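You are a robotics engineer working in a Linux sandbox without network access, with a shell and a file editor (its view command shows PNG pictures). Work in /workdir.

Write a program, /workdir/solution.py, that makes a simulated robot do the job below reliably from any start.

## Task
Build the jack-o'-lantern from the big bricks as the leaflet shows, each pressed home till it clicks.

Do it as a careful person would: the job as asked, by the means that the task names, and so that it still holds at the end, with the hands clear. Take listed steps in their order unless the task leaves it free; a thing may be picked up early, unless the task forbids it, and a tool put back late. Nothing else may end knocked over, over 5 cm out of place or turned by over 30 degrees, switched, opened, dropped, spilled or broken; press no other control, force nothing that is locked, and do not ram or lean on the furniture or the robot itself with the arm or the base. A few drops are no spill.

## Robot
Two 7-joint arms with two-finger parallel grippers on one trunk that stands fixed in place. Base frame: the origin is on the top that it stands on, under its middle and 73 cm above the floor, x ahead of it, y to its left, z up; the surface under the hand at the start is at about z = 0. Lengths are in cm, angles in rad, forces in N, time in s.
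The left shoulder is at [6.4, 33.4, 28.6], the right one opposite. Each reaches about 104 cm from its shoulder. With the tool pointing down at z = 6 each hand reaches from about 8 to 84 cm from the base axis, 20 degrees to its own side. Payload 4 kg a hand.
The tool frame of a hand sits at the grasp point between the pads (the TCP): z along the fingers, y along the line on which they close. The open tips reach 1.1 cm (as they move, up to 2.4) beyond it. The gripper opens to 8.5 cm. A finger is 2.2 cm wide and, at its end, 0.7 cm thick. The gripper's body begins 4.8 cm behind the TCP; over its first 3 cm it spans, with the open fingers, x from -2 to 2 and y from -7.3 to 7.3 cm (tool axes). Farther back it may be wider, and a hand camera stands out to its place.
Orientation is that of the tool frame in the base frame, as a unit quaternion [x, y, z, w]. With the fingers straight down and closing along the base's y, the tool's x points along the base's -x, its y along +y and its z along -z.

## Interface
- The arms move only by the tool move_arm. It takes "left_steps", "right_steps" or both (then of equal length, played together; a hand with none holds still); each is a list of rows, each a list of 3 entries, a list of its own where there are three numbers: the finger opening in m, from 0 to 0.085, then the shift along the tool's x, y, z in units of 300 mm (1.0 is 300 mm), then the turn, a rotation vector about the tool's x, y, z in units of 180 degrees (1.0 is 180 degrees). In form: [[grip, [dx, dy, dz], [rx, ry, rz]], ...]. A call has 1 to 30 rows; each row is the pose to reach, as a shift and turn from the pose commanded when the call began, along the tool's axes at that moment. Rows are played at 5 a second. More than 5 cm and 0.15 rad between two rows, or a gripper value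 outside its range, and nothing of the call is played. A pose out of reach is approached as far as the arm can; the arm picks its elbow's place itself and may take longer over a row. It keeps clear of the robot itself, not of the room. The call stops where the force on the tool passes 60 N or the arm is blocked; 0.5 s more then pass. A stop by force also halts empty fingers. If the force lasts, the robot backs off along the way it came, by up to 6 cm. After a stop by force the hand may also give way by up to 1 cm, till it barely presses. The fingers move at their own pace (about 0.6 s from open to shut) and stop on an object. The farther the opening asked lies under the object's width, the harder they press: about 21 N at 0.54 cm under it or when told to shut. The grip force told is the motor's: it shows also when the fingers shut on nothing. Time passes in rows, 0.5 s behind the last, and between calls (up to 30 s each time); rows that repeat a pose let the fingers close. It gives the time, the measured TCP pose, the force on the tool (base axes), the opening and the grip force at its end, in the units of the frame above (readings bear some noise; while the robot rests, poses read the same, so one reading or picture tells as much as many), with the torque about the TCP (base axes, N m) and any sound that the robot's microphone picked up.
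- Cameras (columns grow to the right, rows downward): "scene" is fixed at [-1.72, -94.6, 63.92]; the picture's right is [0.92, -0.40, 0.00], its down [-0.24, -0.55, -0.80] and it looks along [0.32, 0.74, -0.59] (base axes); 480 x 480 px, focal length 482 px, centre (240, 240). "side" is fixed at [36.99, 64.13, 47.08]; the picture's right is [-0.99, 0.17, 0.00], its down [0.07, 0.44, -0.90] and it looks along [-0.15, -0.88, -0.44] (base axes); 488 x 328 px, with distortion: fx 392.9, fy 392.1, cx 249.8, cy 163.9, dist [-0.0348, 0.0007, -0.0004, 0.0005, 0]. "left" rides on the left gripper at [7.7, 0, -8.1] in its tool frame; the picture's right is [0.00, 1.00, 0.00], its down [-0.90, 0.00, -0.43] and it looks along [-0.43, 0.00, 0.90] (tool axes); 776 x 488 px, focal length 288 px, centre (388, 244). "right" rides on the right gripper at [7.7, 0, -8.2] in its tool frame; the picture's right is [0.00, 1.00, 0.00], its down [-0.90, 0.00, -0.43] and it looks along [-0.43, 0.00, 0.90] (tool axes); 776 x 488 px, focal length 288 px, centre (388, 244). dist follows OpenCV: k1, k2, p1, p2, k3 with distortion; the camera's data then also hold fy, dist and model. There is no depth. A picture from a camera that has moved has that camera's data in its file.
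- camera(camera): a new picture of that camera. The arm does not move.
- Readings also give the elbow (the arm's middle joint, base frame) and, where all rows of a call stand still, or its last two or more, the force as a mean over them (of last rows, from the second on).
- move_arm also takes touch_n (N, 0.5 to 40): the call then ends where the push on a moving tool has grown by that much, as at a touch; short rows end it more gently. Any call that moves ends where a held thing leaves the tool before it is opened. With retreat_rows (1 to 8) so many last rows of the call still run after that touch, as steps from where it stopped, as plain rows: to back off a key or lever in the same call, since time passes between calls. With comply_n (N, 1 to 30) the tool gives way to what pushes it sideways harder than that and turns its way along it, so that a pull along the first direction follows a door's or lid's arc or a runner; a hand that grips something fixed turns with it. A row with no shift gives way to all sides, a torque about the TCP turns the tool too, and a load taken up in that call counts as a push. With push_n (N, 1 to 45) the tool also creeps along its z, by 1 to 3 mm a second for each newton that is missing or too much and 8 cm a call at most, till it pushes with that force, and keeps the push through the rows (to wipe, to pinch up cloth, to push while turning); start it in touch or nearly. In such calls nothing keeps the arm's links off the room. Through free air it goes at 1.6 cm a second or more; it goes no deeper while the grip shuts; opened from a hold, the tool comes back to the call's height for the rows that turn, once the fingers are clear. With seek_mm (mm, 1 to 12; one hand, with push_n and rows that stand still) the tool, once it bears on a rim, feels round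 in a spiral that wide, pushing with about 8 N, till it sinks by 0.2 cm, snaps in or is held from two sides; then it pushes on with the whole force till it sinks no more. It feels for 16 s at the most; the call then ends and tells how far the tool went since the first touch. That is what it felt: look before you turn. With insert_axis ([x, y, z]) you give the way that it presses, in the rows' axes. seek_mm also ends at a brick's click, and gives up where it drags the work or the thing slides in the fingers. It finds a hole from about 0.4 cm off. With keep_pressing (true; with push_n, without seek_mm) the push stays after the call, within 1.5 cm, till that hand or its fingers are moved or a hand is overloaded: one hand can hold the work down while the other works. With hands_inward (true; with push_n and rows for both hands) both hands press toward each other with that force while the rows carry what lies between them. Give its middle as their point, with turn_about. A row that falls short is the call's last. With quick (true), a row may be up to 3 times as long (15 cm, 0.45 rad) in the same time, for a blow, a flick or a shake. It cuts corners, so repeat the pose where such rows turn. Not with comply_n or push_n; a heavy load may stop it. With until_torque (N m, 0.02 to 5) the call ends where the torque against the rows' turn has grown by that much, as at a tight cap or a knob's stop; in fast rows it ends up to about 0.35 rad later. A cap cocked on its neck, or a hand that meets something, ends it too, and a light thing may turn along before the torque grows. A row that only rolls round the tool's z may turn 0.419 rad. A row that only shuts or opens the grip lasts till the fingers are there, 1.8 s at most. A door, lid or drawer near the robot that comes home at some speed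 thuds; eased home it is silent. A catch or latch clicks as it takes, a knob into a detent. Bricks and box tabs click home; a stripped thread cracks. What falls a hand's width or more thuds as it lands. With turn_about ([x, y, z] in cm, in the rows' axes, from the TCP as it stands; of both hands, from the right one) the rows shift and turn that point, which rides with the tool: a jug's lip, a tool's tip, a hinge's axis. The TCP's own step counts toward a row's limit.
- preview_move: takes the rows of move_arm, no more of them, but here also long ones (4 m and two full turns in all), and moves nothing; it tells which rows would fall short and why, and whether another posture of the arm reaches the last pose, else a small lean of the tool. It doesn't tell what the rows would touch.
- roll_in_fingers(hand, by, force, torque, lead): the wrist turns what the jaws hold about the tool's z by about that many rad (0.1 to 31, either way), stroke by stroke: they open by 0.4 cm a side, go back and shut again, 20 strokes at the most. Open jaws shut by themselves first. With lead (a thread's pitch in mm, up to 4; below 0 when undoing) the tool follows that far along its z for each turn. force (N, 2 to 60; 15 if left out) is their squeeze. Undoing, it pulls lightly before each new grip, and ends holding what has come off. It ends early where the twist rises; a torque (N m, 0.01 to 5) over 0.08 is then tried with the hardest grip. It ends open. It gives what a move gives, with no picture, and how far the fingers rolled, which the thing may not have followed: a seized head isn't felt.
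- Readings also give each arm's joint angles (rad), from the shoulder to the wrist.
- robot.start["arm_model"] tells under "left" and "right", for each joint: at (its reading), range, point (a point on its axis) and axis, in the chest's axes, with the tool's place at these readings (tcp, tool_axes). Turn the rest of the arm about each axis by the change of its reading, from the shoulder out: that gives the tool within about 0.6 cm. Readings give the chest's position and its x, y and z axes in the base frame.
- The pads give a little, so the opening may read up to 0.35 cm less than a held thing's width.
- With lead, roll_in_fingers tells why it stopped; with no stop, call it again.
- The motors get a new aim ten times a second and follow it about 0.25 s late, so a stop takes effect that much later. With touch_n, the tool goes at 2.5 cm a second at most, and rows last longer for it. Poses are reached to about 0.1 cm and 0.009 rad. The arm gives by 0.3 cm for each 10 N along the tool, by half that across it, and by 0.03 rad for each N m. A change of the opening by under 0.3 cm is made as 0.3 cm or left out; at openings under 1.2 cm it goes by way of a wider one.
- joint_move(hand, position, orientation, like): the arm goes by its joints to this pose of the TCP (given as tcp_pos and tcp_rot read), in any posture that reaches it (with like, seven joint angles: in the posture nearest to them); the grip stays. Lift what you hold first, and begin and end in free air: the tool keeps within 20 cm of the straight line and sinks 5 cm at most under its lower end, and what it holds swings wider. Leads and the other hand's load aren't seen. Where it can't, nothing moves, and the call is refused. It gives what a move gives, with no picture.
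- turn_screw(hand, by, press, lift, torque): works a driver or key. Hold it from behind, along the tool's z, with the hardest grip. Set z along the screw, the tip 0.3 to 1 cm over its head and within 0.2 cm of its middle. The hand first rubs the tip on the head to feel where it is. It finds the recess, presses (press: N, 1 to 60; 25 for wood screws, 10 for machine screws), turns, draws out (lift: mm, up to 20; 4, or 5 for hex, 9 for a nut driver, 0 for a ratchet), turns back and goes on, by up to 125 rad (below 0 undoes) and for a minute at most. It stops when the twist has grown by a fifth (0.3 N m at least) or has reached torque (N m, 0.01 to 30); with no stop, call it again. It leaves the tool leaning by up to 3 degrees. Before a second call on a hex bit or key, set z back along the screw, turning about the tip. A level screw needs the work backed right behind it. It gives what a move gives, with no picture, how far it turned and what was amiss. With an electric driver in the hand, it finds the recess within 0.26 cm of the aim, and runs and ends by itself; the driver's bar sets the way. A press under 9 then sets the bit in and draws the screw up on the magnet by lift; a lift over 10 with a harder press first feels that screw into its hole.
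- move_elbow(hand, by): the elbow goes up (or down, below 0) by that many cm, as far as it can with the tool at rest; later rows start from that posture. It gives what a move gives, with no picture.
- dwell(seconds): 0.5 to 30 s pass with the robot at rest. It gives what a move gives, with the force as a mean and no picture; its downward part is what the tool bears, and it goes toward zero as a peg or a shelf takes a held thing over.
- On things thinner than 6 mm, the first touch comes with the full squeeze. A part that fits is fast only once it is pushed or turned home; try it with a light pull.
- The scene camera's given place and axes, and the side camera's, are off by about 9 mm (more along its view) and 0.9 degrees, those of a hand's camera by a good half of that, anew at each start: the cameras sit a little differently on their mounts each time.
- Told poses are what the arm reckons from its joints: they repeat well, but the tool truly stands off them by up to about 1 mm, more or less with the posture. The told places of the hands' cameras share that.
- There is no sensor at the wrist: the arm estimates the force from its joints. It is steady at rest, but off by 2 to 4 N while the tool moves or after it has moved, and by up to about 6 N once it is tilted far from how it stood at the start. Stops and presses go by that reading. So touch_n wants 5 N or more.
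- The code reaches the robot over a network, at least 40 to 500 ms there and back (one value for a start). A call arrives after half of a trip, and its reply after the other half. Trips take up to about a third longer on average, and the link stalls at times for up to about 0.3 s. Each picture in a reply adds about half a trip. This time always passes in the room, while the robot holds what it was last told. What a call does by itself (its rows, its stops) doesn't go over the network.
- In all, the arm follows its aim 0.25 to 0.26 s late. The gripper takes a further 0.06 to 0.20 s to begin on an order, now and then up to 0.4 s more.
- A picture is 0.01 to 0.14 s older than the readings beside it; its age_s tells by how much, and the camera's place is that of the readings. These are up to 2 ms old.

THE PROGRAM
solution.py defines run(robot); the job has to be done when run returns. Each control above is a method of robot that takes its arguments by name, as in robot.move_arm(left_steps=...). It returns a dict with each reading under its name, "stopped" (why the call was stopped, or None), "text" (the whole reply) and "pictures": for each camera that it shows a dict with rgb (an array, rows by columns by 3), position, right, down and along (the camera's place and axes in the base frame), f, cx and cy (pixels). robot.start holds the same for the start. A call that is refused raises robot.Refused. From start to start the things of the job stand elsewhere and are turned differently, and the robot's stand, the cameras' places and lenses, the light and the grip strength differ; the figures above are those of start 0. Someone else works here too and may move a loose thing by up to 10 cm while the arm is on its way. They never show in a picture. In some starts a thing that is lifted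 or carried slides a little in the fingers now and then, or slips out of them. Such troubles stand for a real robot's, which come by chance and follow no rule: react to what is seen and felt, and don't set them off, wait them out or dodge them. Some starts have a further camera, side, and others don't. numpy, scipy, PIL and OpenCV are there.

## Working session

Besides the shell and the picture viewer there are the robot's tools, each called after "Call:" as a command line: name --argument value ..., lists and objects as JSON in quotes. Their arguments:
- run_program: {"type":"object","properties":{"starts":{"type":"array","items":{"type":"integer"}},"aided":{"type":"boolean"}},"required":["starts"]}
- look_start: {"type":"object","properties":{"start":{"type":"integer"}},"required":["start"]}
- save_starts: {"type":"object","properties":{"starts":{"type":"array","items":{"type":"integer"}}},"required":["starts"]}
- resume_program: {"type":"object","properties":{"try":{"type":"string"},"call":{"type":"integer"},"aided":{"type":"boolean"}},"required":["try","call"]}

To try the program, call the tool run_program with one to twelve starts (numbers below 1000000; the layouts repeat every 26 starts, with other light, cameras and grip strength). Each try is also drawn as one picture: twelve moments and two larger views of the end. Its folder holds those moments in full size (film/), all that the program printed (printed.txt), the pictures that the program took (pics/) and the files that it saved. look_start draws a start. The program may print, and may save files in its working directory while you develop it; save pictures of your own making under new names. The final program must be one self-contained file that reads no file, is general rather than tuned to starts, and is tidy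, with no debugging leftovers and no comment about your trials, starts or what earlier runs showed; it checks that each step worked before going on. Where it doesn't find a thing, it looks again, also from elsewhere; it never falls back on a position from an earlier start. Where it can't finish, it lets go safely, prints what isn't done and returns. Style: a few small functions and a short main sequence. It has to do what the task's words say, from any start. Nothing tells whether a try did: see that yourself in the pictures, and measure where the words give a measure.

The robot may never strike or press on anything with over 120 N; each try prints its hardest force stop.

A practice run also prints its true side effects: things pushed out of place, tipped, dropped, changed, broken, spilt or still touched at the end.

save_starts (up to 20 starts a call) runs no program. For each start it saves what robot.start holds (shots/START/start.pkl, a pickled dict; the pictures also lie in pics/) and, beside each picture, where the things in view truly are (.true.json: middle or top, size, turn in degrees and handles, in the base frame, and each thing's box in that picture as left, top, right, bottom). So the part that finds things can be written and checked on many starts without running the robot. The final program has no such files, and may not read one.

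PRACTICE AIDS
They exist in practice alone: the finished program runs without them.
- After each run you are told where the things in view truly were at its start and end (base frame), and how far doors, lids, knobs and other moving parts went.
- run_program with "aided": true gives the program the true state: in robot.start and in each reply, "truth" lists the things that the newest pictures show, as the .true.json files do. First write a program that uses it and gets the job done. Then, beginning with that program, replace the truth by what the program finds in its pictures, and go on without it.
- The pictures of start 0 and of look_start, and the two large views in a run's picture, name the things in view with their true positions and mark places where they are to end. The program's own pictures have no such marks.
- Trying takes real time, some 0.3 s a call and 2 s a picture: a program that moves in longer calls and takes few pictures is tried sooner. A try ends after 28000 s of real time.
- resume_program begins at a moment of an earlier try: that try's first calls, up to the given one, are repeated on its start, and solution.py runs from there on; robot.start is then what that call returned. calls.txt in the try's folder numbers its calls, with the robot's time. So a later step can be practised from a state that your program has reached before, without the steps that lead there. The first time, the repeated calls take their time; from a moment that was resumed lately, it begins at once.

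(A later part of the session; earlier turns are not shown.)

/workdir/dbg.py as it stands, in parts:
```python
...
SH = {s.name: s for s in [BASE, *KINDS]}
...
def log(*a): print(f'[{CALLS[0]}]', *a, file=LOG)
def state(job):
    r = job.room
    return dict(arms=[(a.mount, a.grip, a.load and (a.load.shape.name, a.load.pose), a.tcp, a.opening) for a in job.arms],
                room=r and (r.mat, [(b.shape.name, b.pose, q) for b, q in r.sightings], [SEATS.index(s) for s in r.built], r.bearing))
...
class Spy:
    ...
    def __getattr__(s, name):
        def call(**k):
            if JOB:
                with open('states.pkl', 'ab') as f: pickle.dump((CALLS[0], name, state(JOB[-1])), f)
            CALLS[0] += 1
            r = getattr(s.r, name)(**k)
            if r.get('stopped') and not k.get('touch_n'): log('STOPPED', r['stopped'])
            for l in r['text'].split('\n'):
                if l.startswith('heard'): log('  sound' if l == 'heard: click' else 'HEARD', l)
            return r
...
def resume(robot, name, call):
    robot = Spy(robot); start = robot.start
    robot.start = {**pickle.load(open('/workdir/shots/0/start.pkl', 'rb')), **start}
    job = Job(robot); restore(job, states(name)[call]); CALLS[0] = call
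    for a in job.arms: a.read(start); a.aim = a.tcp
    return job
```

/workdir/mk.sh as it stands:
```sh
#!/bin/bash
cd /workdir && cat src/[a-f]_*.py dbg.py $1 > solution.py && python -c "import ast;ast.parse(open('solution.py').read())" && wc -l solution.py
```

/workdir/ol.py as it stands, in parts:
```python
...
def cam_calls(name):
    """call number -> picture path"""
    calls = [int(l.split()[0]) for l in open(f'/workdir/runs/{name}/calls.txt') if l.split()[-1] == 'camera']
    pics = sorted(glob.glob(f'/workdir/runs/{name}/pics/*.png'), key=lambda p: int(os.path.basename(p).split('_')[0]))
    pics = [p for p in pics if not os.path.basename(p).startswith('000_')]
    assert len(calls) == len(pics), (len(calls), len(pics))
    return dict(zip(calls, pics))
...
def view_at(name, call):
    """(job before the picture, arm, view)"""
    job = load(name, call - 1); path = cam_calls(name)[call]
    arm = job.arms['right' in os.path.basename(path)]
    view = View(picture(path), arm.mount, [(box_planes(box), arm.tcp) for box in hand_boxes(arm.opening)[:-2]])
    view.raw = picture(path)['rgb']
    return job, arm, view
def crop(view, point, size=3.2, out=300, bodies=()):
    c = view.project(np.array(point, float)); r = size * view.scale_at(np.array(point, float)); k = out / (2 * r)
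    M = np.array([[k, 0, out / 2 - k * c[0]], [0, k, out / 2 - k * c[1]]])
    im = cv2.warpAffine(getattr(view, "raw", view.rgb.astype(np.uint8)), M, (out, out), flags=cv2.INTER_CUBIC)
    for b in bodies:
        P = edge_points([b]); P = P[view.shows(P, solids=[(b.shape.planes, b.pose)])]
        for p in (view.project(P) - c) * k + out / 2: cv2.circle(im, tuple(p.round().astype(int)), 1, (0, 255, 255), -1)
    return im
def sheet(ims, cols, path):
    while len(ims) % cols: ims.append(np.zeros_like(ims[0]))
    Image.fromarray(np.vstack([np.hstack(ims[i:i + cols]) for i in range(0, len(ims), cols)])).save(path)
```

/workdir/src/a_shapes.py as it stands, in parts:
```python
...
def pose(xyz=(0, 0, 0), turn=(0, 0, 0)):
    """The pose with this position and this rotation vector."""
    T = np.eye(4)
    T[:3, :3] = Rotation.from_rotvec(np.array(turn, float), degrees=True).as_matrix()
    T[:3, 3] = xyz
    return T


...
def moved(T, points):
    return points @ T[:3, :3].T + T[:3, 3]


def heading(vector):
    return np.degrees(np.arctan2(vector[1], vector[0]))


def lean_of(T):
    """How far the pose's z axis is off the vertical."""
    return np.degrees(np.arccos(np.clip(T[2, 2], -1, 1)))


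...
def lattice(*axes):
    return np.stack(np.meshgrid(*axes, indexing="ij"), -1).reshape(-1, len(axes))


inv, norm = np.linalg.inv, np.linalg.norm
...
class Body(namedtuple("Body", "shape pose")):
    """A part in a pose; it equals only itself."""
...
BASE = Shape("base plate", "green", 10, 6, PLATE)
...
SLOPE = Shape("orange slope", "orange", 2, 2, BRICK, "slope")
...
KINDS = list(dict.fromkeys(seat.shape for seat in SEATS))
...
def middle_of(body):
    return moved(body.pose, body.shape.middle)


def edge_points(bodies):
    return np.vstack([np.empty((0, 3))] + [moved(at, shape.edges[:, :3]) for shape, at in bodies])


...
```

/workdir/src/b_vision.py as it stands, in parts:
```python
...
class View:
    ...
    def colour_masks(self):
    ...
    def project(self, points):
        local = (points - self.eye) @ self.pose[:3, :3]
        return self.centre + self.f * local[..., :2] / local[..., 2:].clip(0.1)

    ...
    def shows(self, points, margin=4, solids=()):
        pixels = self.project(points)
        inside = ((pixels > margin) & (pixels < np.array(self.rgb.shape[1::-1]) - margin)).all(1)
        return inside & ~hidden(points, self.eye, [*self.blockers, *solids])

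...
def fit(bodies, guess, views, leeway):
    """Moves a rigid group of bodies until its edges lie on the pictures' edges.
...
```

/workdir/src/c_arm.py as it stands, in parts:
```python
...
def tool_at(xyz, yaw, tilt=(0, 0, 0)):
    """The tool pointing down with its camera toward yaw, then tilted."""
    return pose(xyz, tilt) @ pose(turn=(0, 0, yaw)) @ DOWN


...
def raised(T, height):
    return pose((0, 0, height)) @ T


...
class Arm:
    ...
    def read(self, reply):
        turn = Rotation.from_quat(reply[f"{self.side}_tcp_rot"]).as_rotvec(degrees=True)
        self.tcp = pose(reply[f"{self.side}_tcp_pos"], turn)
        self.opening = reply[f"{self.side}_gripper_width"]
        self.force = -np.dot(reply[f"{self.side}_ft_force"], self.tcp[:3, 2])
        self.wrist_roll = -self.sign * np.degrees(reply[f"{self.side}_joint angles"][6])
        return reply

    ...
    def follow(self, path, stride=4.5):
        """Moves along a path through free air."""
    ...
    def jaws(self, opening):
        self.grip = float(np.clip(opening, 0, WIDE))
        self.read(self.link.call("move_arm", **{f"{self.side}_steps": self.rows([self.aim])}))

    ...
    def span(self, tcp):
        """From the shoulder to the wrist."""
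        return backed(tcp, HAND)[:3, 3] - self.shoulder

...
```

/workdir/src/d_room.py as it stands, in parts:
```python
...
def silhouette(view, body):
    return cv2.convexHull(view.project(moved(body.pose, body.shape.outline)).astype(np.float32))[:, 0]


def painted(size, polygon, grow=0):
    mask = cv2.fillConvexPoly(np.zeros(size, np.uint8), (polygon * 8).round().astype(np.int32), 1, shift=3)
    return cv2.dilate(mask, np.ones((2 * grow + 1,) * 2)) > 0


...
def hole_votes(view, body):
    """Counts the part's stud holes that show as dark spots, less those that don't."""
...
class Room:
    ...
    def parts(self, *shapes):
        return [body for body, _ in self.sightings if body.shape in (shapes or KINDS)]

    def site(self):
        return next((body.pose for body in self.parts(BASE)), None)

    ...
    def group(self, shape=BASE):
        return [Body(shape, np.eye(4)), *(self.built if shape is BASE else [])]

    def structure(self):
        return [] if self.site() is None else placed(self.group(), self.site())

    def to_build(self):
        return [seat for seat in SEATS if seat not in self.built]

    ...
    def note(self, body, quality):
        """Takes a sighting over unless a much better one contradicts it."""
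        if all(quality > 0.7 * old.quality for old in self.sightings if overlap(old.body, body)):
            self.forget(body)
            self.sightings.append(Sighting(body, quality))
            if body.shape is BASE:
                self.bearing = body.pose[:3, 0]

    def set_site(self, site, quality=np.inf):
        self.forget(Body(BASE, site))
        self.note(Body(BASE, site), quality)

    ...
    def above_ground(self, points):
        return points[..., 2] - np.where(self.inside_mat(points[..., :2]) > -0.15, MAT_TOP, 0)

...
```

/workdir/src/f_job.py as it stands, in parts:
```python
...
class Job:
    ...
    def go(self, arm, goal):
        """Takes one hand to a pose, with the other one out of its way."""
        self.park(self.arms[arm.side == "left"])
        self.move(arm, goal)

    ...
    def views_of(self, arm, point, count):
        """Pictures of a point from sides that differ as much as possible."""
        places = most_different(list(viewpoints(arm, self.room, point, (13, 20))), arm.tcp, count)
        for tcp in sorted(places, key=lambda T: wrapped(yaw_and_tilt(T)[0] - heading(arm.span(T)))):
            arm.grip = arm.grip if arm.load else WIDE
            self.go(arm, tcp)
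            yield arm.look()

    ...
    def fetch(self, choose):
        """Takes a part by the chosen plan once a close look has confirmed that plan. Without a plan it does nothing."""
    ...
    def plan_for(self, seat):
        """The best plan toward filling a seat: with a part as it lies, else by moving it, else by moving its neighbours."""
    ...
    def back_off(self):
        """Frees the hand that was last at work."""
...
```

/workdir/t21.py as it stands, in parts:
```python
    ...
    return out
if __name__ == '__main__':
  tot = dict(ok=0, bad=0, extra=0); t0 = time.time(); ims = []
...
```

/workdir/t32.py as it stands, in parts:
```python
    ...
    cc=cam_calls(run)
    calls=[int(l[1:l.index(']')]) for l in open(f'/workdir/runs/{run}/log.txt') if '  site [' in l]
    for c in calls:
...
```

```bash
cd /workdir; awk -F'[][]' '$2>=222 && $2<=262' runs/031_start146/log.txt | cut -c1-150; awk -F'[][]' '$2>=265 && $2<=295' runs/031_start140/log.txt | cut -c1-150; cat > t30.py <<'E'
from ol import *
run='031_start142'
cc=cam_calls(run); L=[c for c in cc if 448<c<485]; print(L)
ims=[]
for c in L[:12]:
    job,arm,view=view_at(run,c)
    p=(16.6,46.8,1.8)
    im=crop(view,p,5,360,bodies=job.room.parts(SLOPE))
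    cv2.putText(im,f'{c} {arm.side}',(5,20),0,0.7,(255,0,0),2)
    ims.append(im)
sheet(ims,5,'a.png')
print(job.room.mat, [(b.pose.round(2),q) for b,q in job.room.sightings if b.shape is SLOPE])
E
python t30.py
```

```text
[225] take orange 2x3 [ 49.1 -48.8   1.9] right  tilt 0 lean 0 cost 1.8
[230]   hold [0.02 0.02 0.04 0.08 0.11 0.08] 0.89 109 3.16
[232]   hold [-0.06  0.02  0.02  0.04 -0.09  0.11] 0.91 105 3.16
[232]   site [ 0.   -0.05  0.16  0.06 -0.37  0.25] 0.93 579
[235]   hold [ 0.05 -0.02  0.05 -0.03 -0.18 -0.04] 0.79 97 3.16
[235]   site [ 0.   -0.05  0.17  0.03 -0.37 -0.  ] 0.9 458
[236]   down (-0.04, 0.02) [-0.09 -0.01 -0.39  0.16  0.68  0.36] 12.2 6
[237] HEARD heard: pop
[237]   push 11 [-0.09 -0.02 -0.39  0.16  0.68  0.21] 12.7 5
[238]   push 17 [-0.09 -0.02 -0.36  0.09  0.78  0.21] 16.0 5
[241]   hold [-0.06 -0.03 -0.23 -0.1   3.13 -0.14] 0.8 98 3.16
[241]   site [ 0.08 -0.06  0.18  0.02 -0.37  0.1 ] 0.91 468
[242]   down (-0.1, 0.02) [-0.03  0.01 -0.43 -0.07  0.63  0.12] 14.1 5
[243]   push 11 [-0.02  0.01 -0.43 -0.    0.53  0.13] 11.7 5
[244]   push 17 [-0.01 -0.01 -0.36 -0.1   0.47  0.12] 16.1 5
[247]   hold [ 0.04  0.02  0.   -0.04 -0.97 -0.02] 0.73 90 3.16
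[247]   site [ 0.1  -0.03  0.16  0.06 -0.34  0.04] 0.91 467
[248]   sound heard: click
[248]   down (-0.04, 0.07) [-0.04 -0.02 -0.3  -0.14 -0.02  0.09] 8.0 6
[249]   push 11 [-0.04 -0.02 -0.29 -0.23 -0.08  0.09] 11.1 6
[250]   push 17 [-0.05 -0.02 -0.25 -0.2   0.08  0.09] 15.1 6
[253]   hold [-0.05  0.02 -0.01  0.04  0.09 -0.09] 0.77 91 3.16
[253]   site [-0.11 -0.11  0.65  0.19  0.05 -0.16] 0.89 449
[253]   came along
[259]   press 17.25 orange 2x3 [-0.08 -0.02  0.06 -0.12  0.17  0.07] 16.4 6
[260]   sound heard: click
[260]   press 26.5 orange 2x3 [-0.05  0.    0.2  -0.15  0.01  0.07] 26.8 7
[261] BUILT 7
[265]   push 11 [ 0.04  0.04 -0.25 -0.23  0.05 -0.05] 10.9 8
[266]   sound heard: click
[266]   push 17 [ 0.04  0.03  0.04 -0.09 -0.12 -0.05] 17.7 9
[269] BUILT 9
[272] take black 2x2 [42.6 26.7  1.9] left  tilt 0 lean 0 cost 0.2
[275] TROUBLE the jaws did not close on the black 2x2 [42.6 26.7  3.9]
[284] take black 2x2 [40.5 36.1  1.9] left  tilt 0 lean 0 cost 0.4
[289]   hold [-0.04  0.    0.01  0.05 -0.7   0.15] 0.64 61 3.16
[291]   hold [ 0.06  0.02  0.01 -0.05  0.13 -0.04] 0.6 57 3.16
[291]   site [-0.06  0.06  0.01 -0.06 -0.09 -0.13] 0.95 614
[294]   hold [-0.16 -0.01 -0.1   0.03  1.09 -0.02] 0.59 56 3.16
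[294]   site [-0.01 -0.02 -0.03 -0.09 -0.08  0.02] 0.96 524
[295]   down (-0.04, 0.02) [ 0.04 -0.02 -0.25  0.19  0.04 -0.09] 5.1 9
[453, 458, 461, 463, 467, 469, 472, 477, 480, 482]
[[ 17.35 -38.4 ]
 [ 50.65  53.65]] [(array([[ 0.09,  0.98, -0.16, 16.44],
       [-1.  ,  0.1 ,  0.01, 47.  ],
       [ 0.03,  0.16,  0.99,  0.38],
       [ 0.  ,  0.  ,  0.  ,  1.  ]]), np.float64(8.155973627240595))]
```

View /workdir/tmp/a.png

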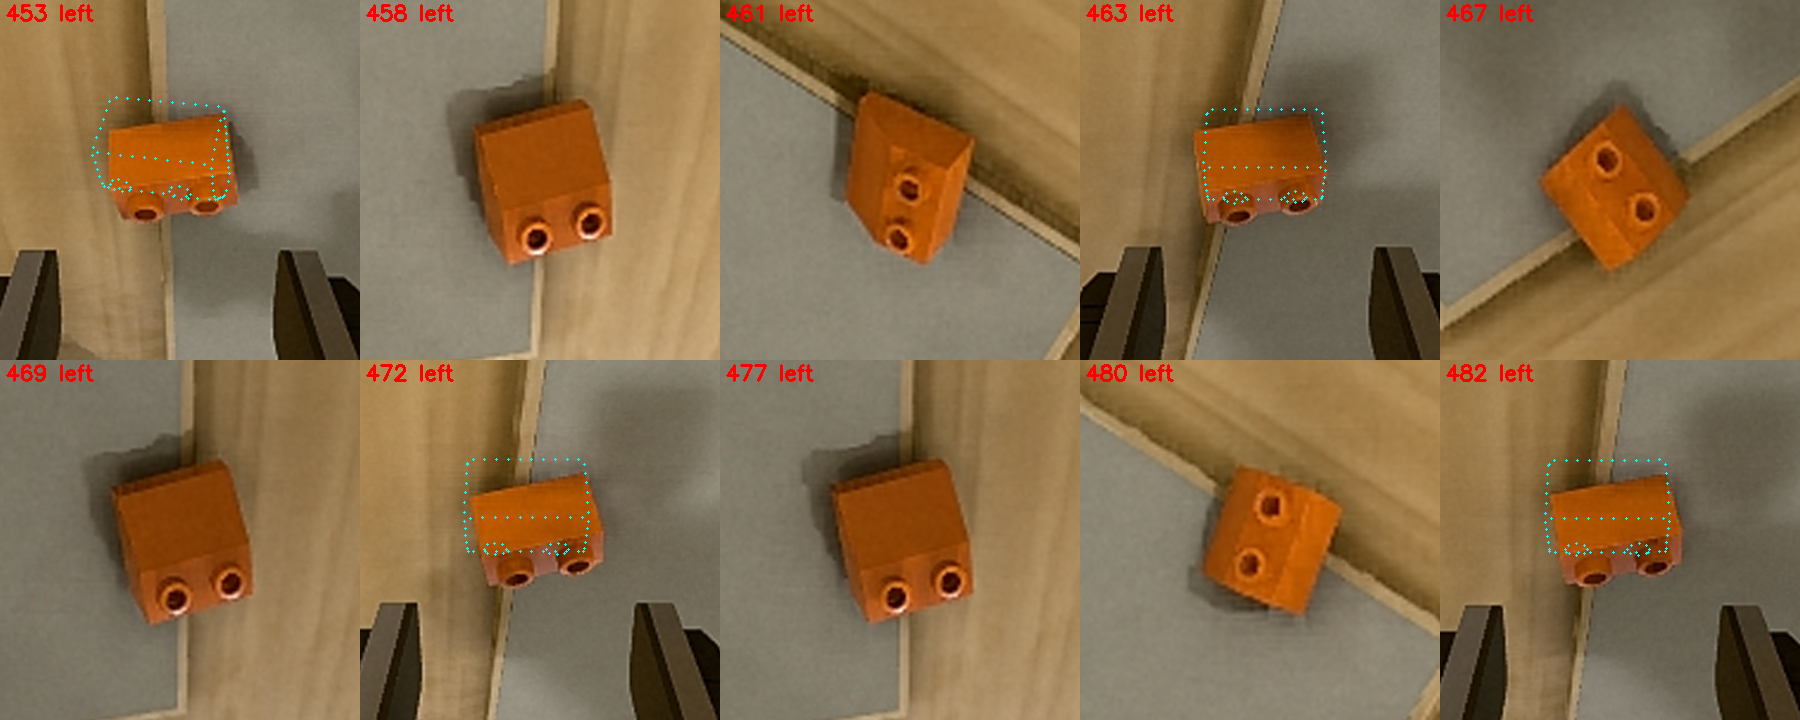

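```bash
cd /workdir; grep BUILT runs/031_start141/log.txt | sed -n '5p;8p;13p'; cat > exp3.py <<'E'

def run(robot):
    job = resume(robot, '031_start141', CALL)
    rng = np.random.default_rng(SEED)
    room = job.room
    for k in rng.permutation(len(room.to_build()))[:5]:
        seat = room.to_build()[k]
        try:
            plan = job.fetch(lambda: job.plan_for(seat))
            if plan is None: continue
            arm = plan.arm
            top = edge_points(room.structure())[:, 2].max()
            at = room.site() @ pose((rng.uniform(-6, 6), rng.normal(0, 1.8), 0))
            tcp = tool_at((*at[:2, 3], top + 3 + rng.uniform(1.5, 4)), heading(arm.span(at)) + rng.uniform(-90, 90))
            job.go(arm, tcp)
            arm.jaws(6); arm.load = None
            arm.follow([raised(arm.tcp, 6)])
            log('DROP', seat.shape.name, (inv(room.site()) @ tcp)[:3, 3].round(1))
            for v in job.views_of(arm, room.site()[:3, 3], 5): pass
            log('VIEWS')
        except Blocked as b:
            log('TROUBLE', b); job.back_off(); job.active.load = None
    with open('states.pkl', 'ab') as f: pickle.dump((99999, 'end', state(JOB[-1])), f)
E

```

```text
[181] BUILT 5
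[248] BUILT 8
[343] BUILT 13
```

```bash
cd /workdir; (echo "CALL, SEED = 248, 1"; cat exp3.py) > tmp/e.py; ./mk.sh tmp/e.py
```

```text
1577 solution.py
```

Call:
resume_program --try "031_start141" --call 248

```text
start 141: the program ran to its end; ended at 705 s after 112 calls; force stops 0; side effects: none; picture: runs/032_start141/film.png
truly, at the start (base frame, cm): green base plate middle [19.0, 3.0, 1.4], turned 7.0 degrees; orange two-by-three brick middle [37.8, -32.9, 2.1], turned 72.0 degrees; orange two-by-three brick middle [34.4, -24.9, 2.1], turned 179.0 degrees; orange two-by-two brick middle [19.5, -16.7, 2.1], turned 9.0 degrees; black two-by-four brick middle [47.9, 23.8, 2.1], turned -96.0 degrees; orange two-by-two brick middle [41.5, 3.4, 2.1], turned -147.0 degrees; orange two-by-three brick middle [18.1, 47.6, 2.1], turned -176.0 degrees; yellow two-by-two brick middle [47.3, 4.1, 2.1], turned -58.0 degrees; orange two-by-three brick middle [33.7, 13.4, 2.1], turned 155.0 degrees; orange one-by-two brick middle [36.8, 25.2, 2.1], turned -169.0 degrees; black two-by-two brick middle [48.8, 39.8, 2.1], turned 1.0 degrees; orange two-by-two brick middle [24.7, -27.4, 2.1], turned 91.0 degrees; black two-by-two brick middle [20.5, 13.9, 2.1], turned 104.0 degrees; orange one-by-two brick middle [49.2, 34.6, 2.1], turned 179.0 degrees; orange two-by-two sloped brick middle [34.1, 31.6, 2.1], turned 138.0 degrees; orange two-by-four brick middle [27.0, 34.6, 2.1], turned -137.0 degrees
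truly, at the end (base frame, cm): green base plate middle [28.9, 2.8, 1.4], turned 7.0 degrees; orange two-by-three brick middle [25.0, 2.4, 6.6], turned 6.0 degrees; orange two-by-three brick middle [26.5, 2.5, 2.7], turned 7.0 degrees; orange two-by-two brick middle [33.7, 3.4, 4.6], turned 7.0 degrees; black two-by-four brick middle [28.9, 2.8, 4.6], turned -173.0 degrees; orange two-by-two brick middle [24.2, 2.3, 4.6], turned -173.0 degrees; orange two-by-three brick middle [32.9, 3.3, 6.6], turned -173.0 degrees; yellow two-by-two brick middle [28.9, 2.8, 6.6], turned 97.0 degrees; orange two-by-three brick middle [31.3, 3.1, 2.7], turned -173.0 degrees; orange one-by-two brick middle [25.8, 2.1, 11.2], turned 148.0 degrees; black two-by-two brick middle [48.8, 39.8, 2.1], turned 1.0 degrees; orange two-by-two brick middle [35.8, -2.6, 2.6], turned 41.0 degrees; black two-by-two brick middle [20.5, 13.9, 2.1], turned 104.0 degrees; orange one-by-two brick middle [49.2, 34.6, 2.1], turned 179.0 degrees; orange two-by-two sloped brick middle [34.1, 31.6, 2.1], turned 138.0 degrees; orange two-by-four brick middle [28.3, 2.9, 8.9], turned 5.0 degrees
```

```bash
cd /workdir; grep -v 'hold' runs/032_start141/log.txt; head -3 runs/032_start141/calls.txt; ls runs/032_start141/pics | head -5; ls runs/032_start141/pics/*.png | wc -l; grep -c camera runs/032_start141/calls.txt; (echo "CALL, SEED = 248, 2"; cat exp3.py) > tmp/e.py; ./mk.sh tmp/e.py
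```

```text
[250] take orange slope [42.5 50.3  1.9] left  tilt 0 lean 0 cost 0.4
[258] DROP orange slope [-1.1  0.6 11.4]
[270] VIEWS
[273] take brown tile [ 46.2 -24.2   1.2] right  tilt 0 lean 0 cost 0.1
[281] DROP brown tile [ 0.5 -1.3 13.3]
[292] VIEWS
[294] take orange 2x4 [27.  34.6  1.9] right  tilt 0 lean 0 cost 1.1
[303] DROP orange 2x4 [-0.5  0.1 12.3]
[314] VIEWS
[316] take orange 2x1 [36.8 25.1  1.9] right  tilt 0 lean 0 cost 0.2
[324] DROP orange 2x1 [-2.8 -0.  12. ]
[336] VIEWS
[341] take orange 2x2 [ 24.6 -27.5   1.9] left  tilt 0 lean 0 cost 0.1
[349] DROP orange 2x2 [ 5.8 -4.9 13.1]
[360] VIEWS
1 1.0 s move_arm
2 5.2 s move_arm
3 5.9 s move_arm
288_left.json
288_left.png
293_left.json
293_left.png
300_left.json
35
99
1577 solution.py
```

Call:
resume_program --try "031_start141" --call 248

```text
start 141: the program ran to its end; ended at 695 s after 108 calls; force stops 0; side effects: none; picture: runs/033_start141/film.png
truly, at the start (base frame, cm): green base plate middle [19.0, 3.0, 1.4], turned 7.0 degrees; orange two-by-three brick middle [37.8, -32.9, 2.1], turned 72.0 degrees; orange two-by-three brick middle [34.4, -24.9, 2.1], turned 179.0 degrees; orange two-by-two brick middle [19.5, -16.7, 2.1], turned 9.0 degrees; black two-by-four brick middle [47.9, 23.8, 2.1], turned -96.0 degrees; orange two-by-two brick middle [41.5, 3.4, 2.1], turned -147.0 degrees; orange two-by-three brick middle [18.1, 47.6, 2.1], turned -176.0 degrees; yellow two-by-two brick middle [47.3, 4.1, 2.1], turned -58.0 degrees; orange two-by-three brick middle [33.7, 13.4, 2.1], turned 155.0 degrees; orange one-by-two brick middle [36.8, 25.2, 2.1], turned -169.0 degrees; black two-by-two brick middle [48.8, 39.8, 2.1], turned 1.0 degrees; orange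 two-by-two brick middle [24.7, -27.4, 2.1], turned 91.0 degrees; black two-by-two brick middle [20.5, 13.9, 2.1], turned 104.0 degrees; orange one-by-two brick middle [49.2, 34.6, 2.1], turned 179.0 degrees; orange two-by-two sloped brick middle [34.1, 31.6, 2.1], turned 138.0 degrees; orange two-by-four brick middle [27.0, 34.6, 2.1], turned -137.0 degrees
truly, at the end (base frame, cm): green base plate middle [28.9, 2.8, 1.4], turned 7.0 degrees; orange two-by-three brick middle [24.9, 2.4, 6.6], turned 6.0 degrees; orange two-by-three brick middle [26.5, 2.5, 2.7], turned 7.0 degrees; orange two-by-two brick middle [33.7, 3.4, 4.6], turned 7.0 degrees; black two-by-four brick middle [28.9, 2.8, 4.6], turned -173.0 degrees; orange two-by-two brick middle [24.2, 2.3, 4.6], turned -173.0 degrees; orange two-by-three brick middle [32.9, 3.3, 6.6], turned -173.0 degrees; yellow two-by-two brick middle [28.9, 2.8, 6.6], turned 97.0 degrees; orange two-by-three brick middle [31.3, 3.1, 2.7], turned -173.0 degrees; orange one-by-two brick middle [36.8, 25.2, 2.1], turned -169.0 degrees; black two-by-two brick middle [5.7, 4.7, 1.2], turned 57.0 degrees; orange two-by-two brick middle [24.6, 1.6, 8.9], turned -163.0 degrees; black two-by-two brick middle [20.4, 13.9, 2.1], turned 104.0 degrees; orange one-by-two brick middle [49.2, 34.6, 2.1], turned 179.0 degrees; orange two-by-two sloped brick middle [34.1, 31.6, 2.1], turned 138.0 degrees; orange two-by-four brick middle [27.0, 34.6, 2.1], turned -137.0 degrees
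```

```bash
cd /workdir; grep 'DROP\|VIEWS\|TROUBLE' runs/033_start141/log.txt; sed -i 's/    assert len(calls) == len(pics), (len(calls), len(pics))/    calls = calls[len(calls) - len(pics):]/' ol.py; (echo "CALL, SEED = 248, 3"; cat exp3.py) > tmp/e.py; ./mk.sh tmp/e.py; cat > t33.py <<'E'
from ol import *
import sys
def sets(run):
    out=[]; cc=cam_calls(run)
    for l in open(f'/workdir/runs/{run}/log.txt'):
        c=int(l[1:l.index(']')])
        if 'DROP' in l: a,name=c,l.split('DROP ')[1].split(' [')[0]
        if 'VIEWS' in l: out.append((name,[k for k in cc if a<k<=c]))
    return out
if __name__=='__main__':
    ims=[]
    for run in sys.argv[1:]:
      for name,calls in sets(run)[-1:]:
        for c in calls:
            job,arm,view=view_at(run,c)
            im=crop(view,(job.room.site()@pose((0,0,3)))[:3,3],15,380)
            cv2.putText(im,f'{c} {name}',(5,20),0,0.6,(255,0,0),2); ims.append(im)
    sheet(ims,5,'a.png')
E
python t33.py 032_start141 033_start141
```

```text
[258] DROP black 2x2 [-5.3  0.5 13. ]
[269] VIEWS
[280] DROP orange 2x2 [-4.2 -0.6 13. ]
[291] VIEWS
[301] DROP brown 2x2 [ 1.6  1.  13. ]
[312] VIEWS
[322] DROP orange slope [-3.7  1.5 12.6]
[334] VIEWS
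[345] DROP brown tile [ 3.3 -1.8 13.6]
[356] VIEWS
1577 solution.py
```

View /workdir/tmp/a.png

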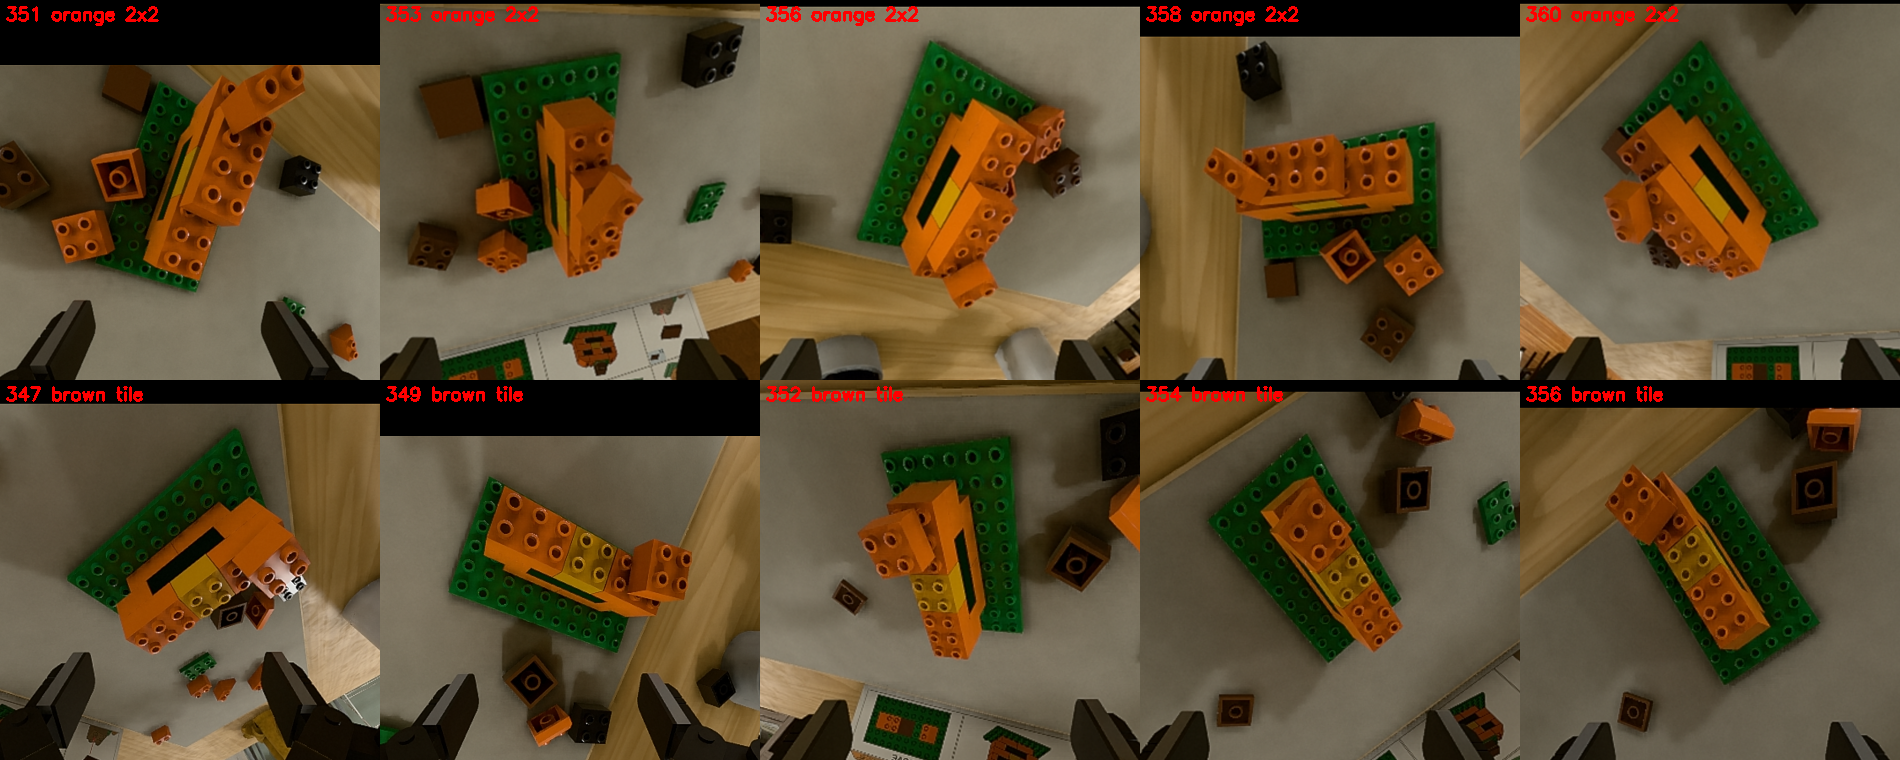

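Call:
resume_program --try "031_start141" --call 248

```text
start 141: the program ran to its end; ended at 702 s after 111 calls; force stops 0; side effects: none; picture: runs/034_start141/film.png
truly, at the start (base frame, cm): green base plate middle [19.0, 3.0, 1.4], turned 7.0 degrees; orange two-by-three brick middle [37.8, -32.9, 2.1], turned 72.0 degrees; orange two-by-three brick middle [34.4, -24.9, 2.1], turned 179.0 degrees; orange two-by-two brick middle [19.5, -16.7, 2.1], turned 9.0 degrees; black two-by-four brick middle [47.9, 23.8, 2.1], turned -96.0 degrees; orange two-by-two brick middle [41.5, 3.4, 2.1], turned -147.0 degrees; orange two-by-three brick middle [18.1, 47.6, 2.1], turned -176.0 degrees; yellow two-by-two brick middle [47.3, 4.1, 2.1], turned -58.0 degrees; orange two-by-three brick middle [33.7, 13.4, 2.1], turned 155.0 degrees; orange one-by-two brick middle [36.8, 25.2, 2.1], turned -169.0 degrees; black two-by-two brick middle [48.8, 39.8, 2.1], turned 1.0 degrees; orange two-by-two brick middle [24.7, -27.4, 2.1], turned 91.0 degrees; black two-by-two brick middle [20.5, 13.9, 2.1], turned 104.0 degrees; orange one-by-two brick middle [49.2, 34.6, 2.1], turned 179.0 degrees; orange two-by-two sloped brick middle [34.1, 31.6, 2.1], turned 138.0 degrees; orange two-by-four brick middle [27.0, 34.6, 2.1], turned -137.0 degrees
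truly, at the end (base frame, cm): green base plate middle [28.9, 2.8, 1.4], turned 7.0 degrees; orange two-by-three brick middle [24.9, 2.4, 6.6], turned 6.0 degrees; orange two-by-three brick middle [26.5, 2.5, 2.7], turned 7.0 degrees; orange two-by-two brick middle [33.7, 3.4, 4.6], turned 7.0 degrees; black two-by-four brick middle [28.9, 2.8, 4.6], turned -173.0 degrees; orange two-by-two brick middle [24.2, 2.3, 4.6], turned -173.0 degrees; orange two-by-three brick middle [32.9, 3.3, 6.6], turned -173.0 degrees; yellow two-by-two brick middle [28.9, 2.8, 6.6], turned 97.0 degrees; orange two-by-three brick middle [31.3, 3.1, 2.7], turned -173.0 degrees; orange one-by-two brick middle [36.8, 25.2, 2.1], turned -169.0 degrees; black two-by-two brick middle [31.5, 2.8, 9.7], turned -68.0 degrees; orange two-by-two brick middle [33.2, -2.8, 3.0], turned 83.0 degrees; black two-by-two brick middle [24.3, -6.8, 2.5], turned 172.0 degrees; orange one-by-two brick middle [49.2, 34.6, 2.1], turned 179.0 degrees; orange two-by-two sloped brick middle [34.1, 31.6, 2.1], turned 138.0 degrees; orange two-by-four brick middle [27.0, 34.6, 2.1], turned -137.0 degrees
```

```bash
cd /workdir; cat > stray.py <<'E'
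CELL = 0.3


def tumbles(shape):
    """The part's orientations with its x or its y axis level."""
    return [pose(turn=(0, 0, yaw)) @ pose(turn=roll * axis) for axis in np.eye(3)[:1 if shape.turns == 4 else 2]
            for roll in np.arange(0, 181 if shape.turns > 1 else 360, 22.5) for yaw in range(0, 360, 15)]


def inside(body, points):
    return (moved(inv(body.pose), points) @ body.shape.planes[:, :3].T + body.shape.planes[:, 3]).max(1) < 0


def stray_votes(room, views, colour, cells):
    """For each cell, the pictures that show an unexplained patch of this colour there, less those that rule it out."""
    votes, known = np.zeros(len(cells)), room.parts() + room.structure()
    for view in views:
        mask = next(mask for colours, mask in view.colour_masks().items() if colour in colours)
        image = np.where(mask, 1, -2).astype(np.float32)
        for body in known:
            patch = painted(mask.shape, silhouette(view, body), 2)
            same = {body.shape.colour, colour} in ({colour}, {"black", "brown"})
            image[patch & (same | ~mask & (body.shape is not BASE))] = 0
        shown = view.shows(cells)
        u, v = view.project(cells[shown]).round().astype(int).T
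        votes[shown] += image[v, u]
    votes[np.any([inside(body, cells) for body in known] + [room.above_ground(cells) < 0], axis=0)] = -4
    return votes


def find_stray(room, views, spot, shapes):
    origin, size = np.array([spot[0] - 15, spot[1] - 15, -3]), (100, 100, 70)
    cells = origin + CELL * lattice(*map(np.arange, size))
    votes = stray_votes(room, views, shapes[0].colour, cells).reshape(size)
    smooth = ndimage.gaussian_filter(votes.clip(0), 0.8 / CELL)
    peak = np.array(np.unravel_index(smooth.argmax(), size))
    if smooth.max() < 0.25:
        return None
    places = peak + lattice(*[np.arange(-3, 4)] * 3)
    guesses = []
    for shape in shapes:
        points = shape.extent * lattice(*[np.linspace(-0.9, 0.9, 5)] * 3)
        points = points[inside(Body(shape, pose(-shape.middle)), points)]
        ranked = []
        for turn in tumbles(shape):
            index = (places[:, None] + (moved(turn, points) / CELL).round().astype(int)).clip(0, np.array(size) - 1)
            cover = votes[index[..., 0], index[..., 1], index[..., 2]].sum(1)
            ranked.append((cover.max(), pose(origin + CELL * places[cover.argmax()]) @ turn @ pose(-shape.middle)))
        guesses += [Body(shape, at) for _, at in sorted(ranked, key=lambda guess: -guess[0])[:KEEP]]
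    results = []
    for shape, at in guesses:
        result = fit([Body(shape, np.eye(4))], at, views, (0.7, 0.7, 0.7, 12, 12, 12))
        body = Body(shape, result.pose)
        results.append((result.found - result.missing + 4 * sum(hole_votes(view, body) for view in views), result.share, body))
    rank = max(range(len(results)), key=lambda k: results[k][0])
    print('   peak', (origin + CELL * peak).round(1), round(smooth.max(), 2), 'rank', rank % KEEP, [(round(s), b.shape.name) for s, _, b in sorted(results, key=lambda r: -r[0])[:4]])
    return results[rank]
E
cat > t34.py <<'E'
from t33 import *
from scipy import ndimage
KEEP=30
exec(open('/workdir/stray.py').read())
ims=[]
for run in sys.argv[1:]:
    found=[]
    for name,calls in sets(run):
        views=[]
        for c in calls:
            job,arm,view=view_at(run,c); views.append(view)
        room=job.room
        best=fit(room.group(),room.site(),views,(1,1,.1,.3,.3,3)); room.set_site(best.pose)
        for b in found: room.note(b,100)
        for v in views: v.blockers+= [(s.planes,at) for s,at in room.structure()+room.parts()]
        t=time.time()
        colour=SH[name].colour
        r=find_stray(room,views,room.site()[:3,3],[k for k in KINDS if k.colour==colour])
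        print(run,name,'->',r and (round(r[0]),round(r[1],2),r[2].shape.name,middle_of(r[2]).round(1),round(lean_of(r[2].pose))),f'{time.time()-t:.0f}s')
        if r and r[1]>0.5: found.append(r[2])
        p=middle_of(r[2]) if r else room.site()[:3,3]
        for v in views:
            ims.append(crop(v,p,4.5 if r else 15,190,bodies=[r[2]] if r else []))
            cv2.putText(ims[-1],name,(3,14),0,0.45,(255,255,255),1)
sheet(ims,10,'a.png')
E
python t34.py 032_start141 033_start141 034_start141
```

```text
   peak [28.   3.7  8.7] 2.02 rank 2 [(20, 'orange 2x3'), (20, 'orange 2x3'), (-6, 'orange 2x3'), (-6, 'orange 2x3')]
032_start141 orange slope -> (20, np.float64(0.52), 'orange 2x3', array([28.8,  3.1,  8.6]), 178) 38s
   peak [23.5 -4.4  2.1] 3.2 rank 6 [(255, 'brown tile'), (255, 'brown tile'), (253, 'brown tile'), (253, 'brown tile')]
032_start141 brown tile -> (255, np.float64(0.94), 'brown tile', array([23.4, -4.9,  1.3]), 180) 27s
   peak [30.4 -2.6  2.4] 2.82 rank 25 [(87, 'orange slope'), (69, 'orange slope'), (10, 'orange 2x2'), (9, 'orange 2x1')]
032_start141 orange 2x4 -> (87, np.float64(0.63), 'orange slope', array([30.2, -2.1,  2.5]), 139) 37s
   peak [25.6  1.9 11.4] 2.45 rank 2 [(321, 'orange 2x1'), (321, 'orange 2x1'), (321, 'orange 2x1'), (321, 'orange 2x1')]
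032_start141 orange 2x1 -> (321, np.float64(0.85), 'orange 2x1', array([25.8,  2. , 11. ]), 0) 38s
   peak [35.8 -2.6  2.7] 3.16 rank 20 [(460, 'orange 2x2'), (437, 'orange 2x2'), (435, 'orange 2x2'), (268, 'orange 2x2')]
032_start141 orange 2x2 -> (460, np.float64(0.93), 'orange 2x2', array([35.7, -2.6,  2.4]), 21) 38s
   peak [43.6 17.5 12.9] 0.77 rank 25 [(-65, 'black 2x2'), (-74, 'black 2x2'), (-78, 'black 2x2'), (-79, 'black 2x2')]
033_start141 black 2x2 -> (-65, np.float64(0.24), 'black 2x2', array([44.4, 18.3, 13.4]), 163) 29s
   peak [24.4  0.7  9. ] 1.64 rank 14 [(449, 'orange 2x2'), (449, 'orange 2x2'), (447, 'orange 2x2'), (447, 'orange 2x2')]
033_start141 orange 2x2 -> (449, np.float64(0.86), 'orange 2x2', array([24.6,  1.6,  8.7]), 0) 36s
   peak [27.4 10.   2.1] 2.7 rank 0 [(-128, 'brown tile'), (-133, 'brown tile'), (-135, 'brown tile'), (-136, 'brown tile')]
033_start141 brown 2x2 -> (-128, np.float64(0.3), 'brown tile', array([27.3, 10.6,  3.2]), 88) 27s
   peak [24.4 15.4  2.7] 1.97 rank 0 [(221, 'orange slope'), (144, 'orange slope'), (96, 'orange slope'), (86, 'orange slope')]
033_start141 orange slope -> (221, np.float64(0.83), 'orange slope', array([24.1, 15.3,  2.5]), 90) 36s
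   peak [27.4 11.2  2.4] 2.87 rank 27 [(256, 'brown 2x2'), (93, 'brown 2x2'), (34, 'brown 2x2'), (31, 'brown 2x2')]
033_start141 brown tile -> (256, np.float64(0.86), 'brown 2x2', array([27.6, 12.1,  2.3]), 180) 26s
   peak [28.3  3.1  8.7] 1.73 rank 0 [(394, 'brown 2x2'), (394, 'brown 2x2'), (394, 'brown 2x2'), (392, 'brown 2x2')]
034_start141 brown 2x2 -> (394, np.float64(0.78), 'brown 2x2', array([28.6,  2.4,  8.7]), 1) 29s
   peak [29.5  3.7  9.6] 0.98 rank 27 [(-60, 'orange 2x1'), (-75, 'orange 2x2'), (-80, 'orange 2x1'), (-82, 'orange 2x1')]
034_start141 orange slope -> (-60, np.float64(0.38), 'orange 2x1', array([29.8,  3.5,  9. ]), 114) 38s
   peak [32.8  1.   8.7] 1.88 rank 8 [(399, 'orange 2x2'), (394, 'orange 2x2'), (390, 'orange 2x2'), (192, 'orange 2x2')]
034_start141 orange 2x2 -> (399, np.float64(0.83), 'orange 2x2', array([32.6,  1.9,  8.9]), 25) 37s
   peak [36.4 -3.8  2.4] 2.25 rank 15 [(192, 'black 2x2'), (186, 'black 2x2'), (186, 'black 2x2'), (185, 'black 2x2')]
034_start141 black 2x2 -> (192, np.float64(0.73), 'black 2x2', array([36.2, -3.6,  1.8]), 1) 28s
   peak [24.4 -6.8  2.4] 3.93 rank 9 [(191, 'black 2x2'), (188, 'black 2x2'), (188, 'black 2x2'), (182, 'black 2x2')]
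034_start141 black 2x2 -> (191, np.float64(0.72), 'black 2x2', array([24.5, -6.9,  2.5]), 90) 27s
```

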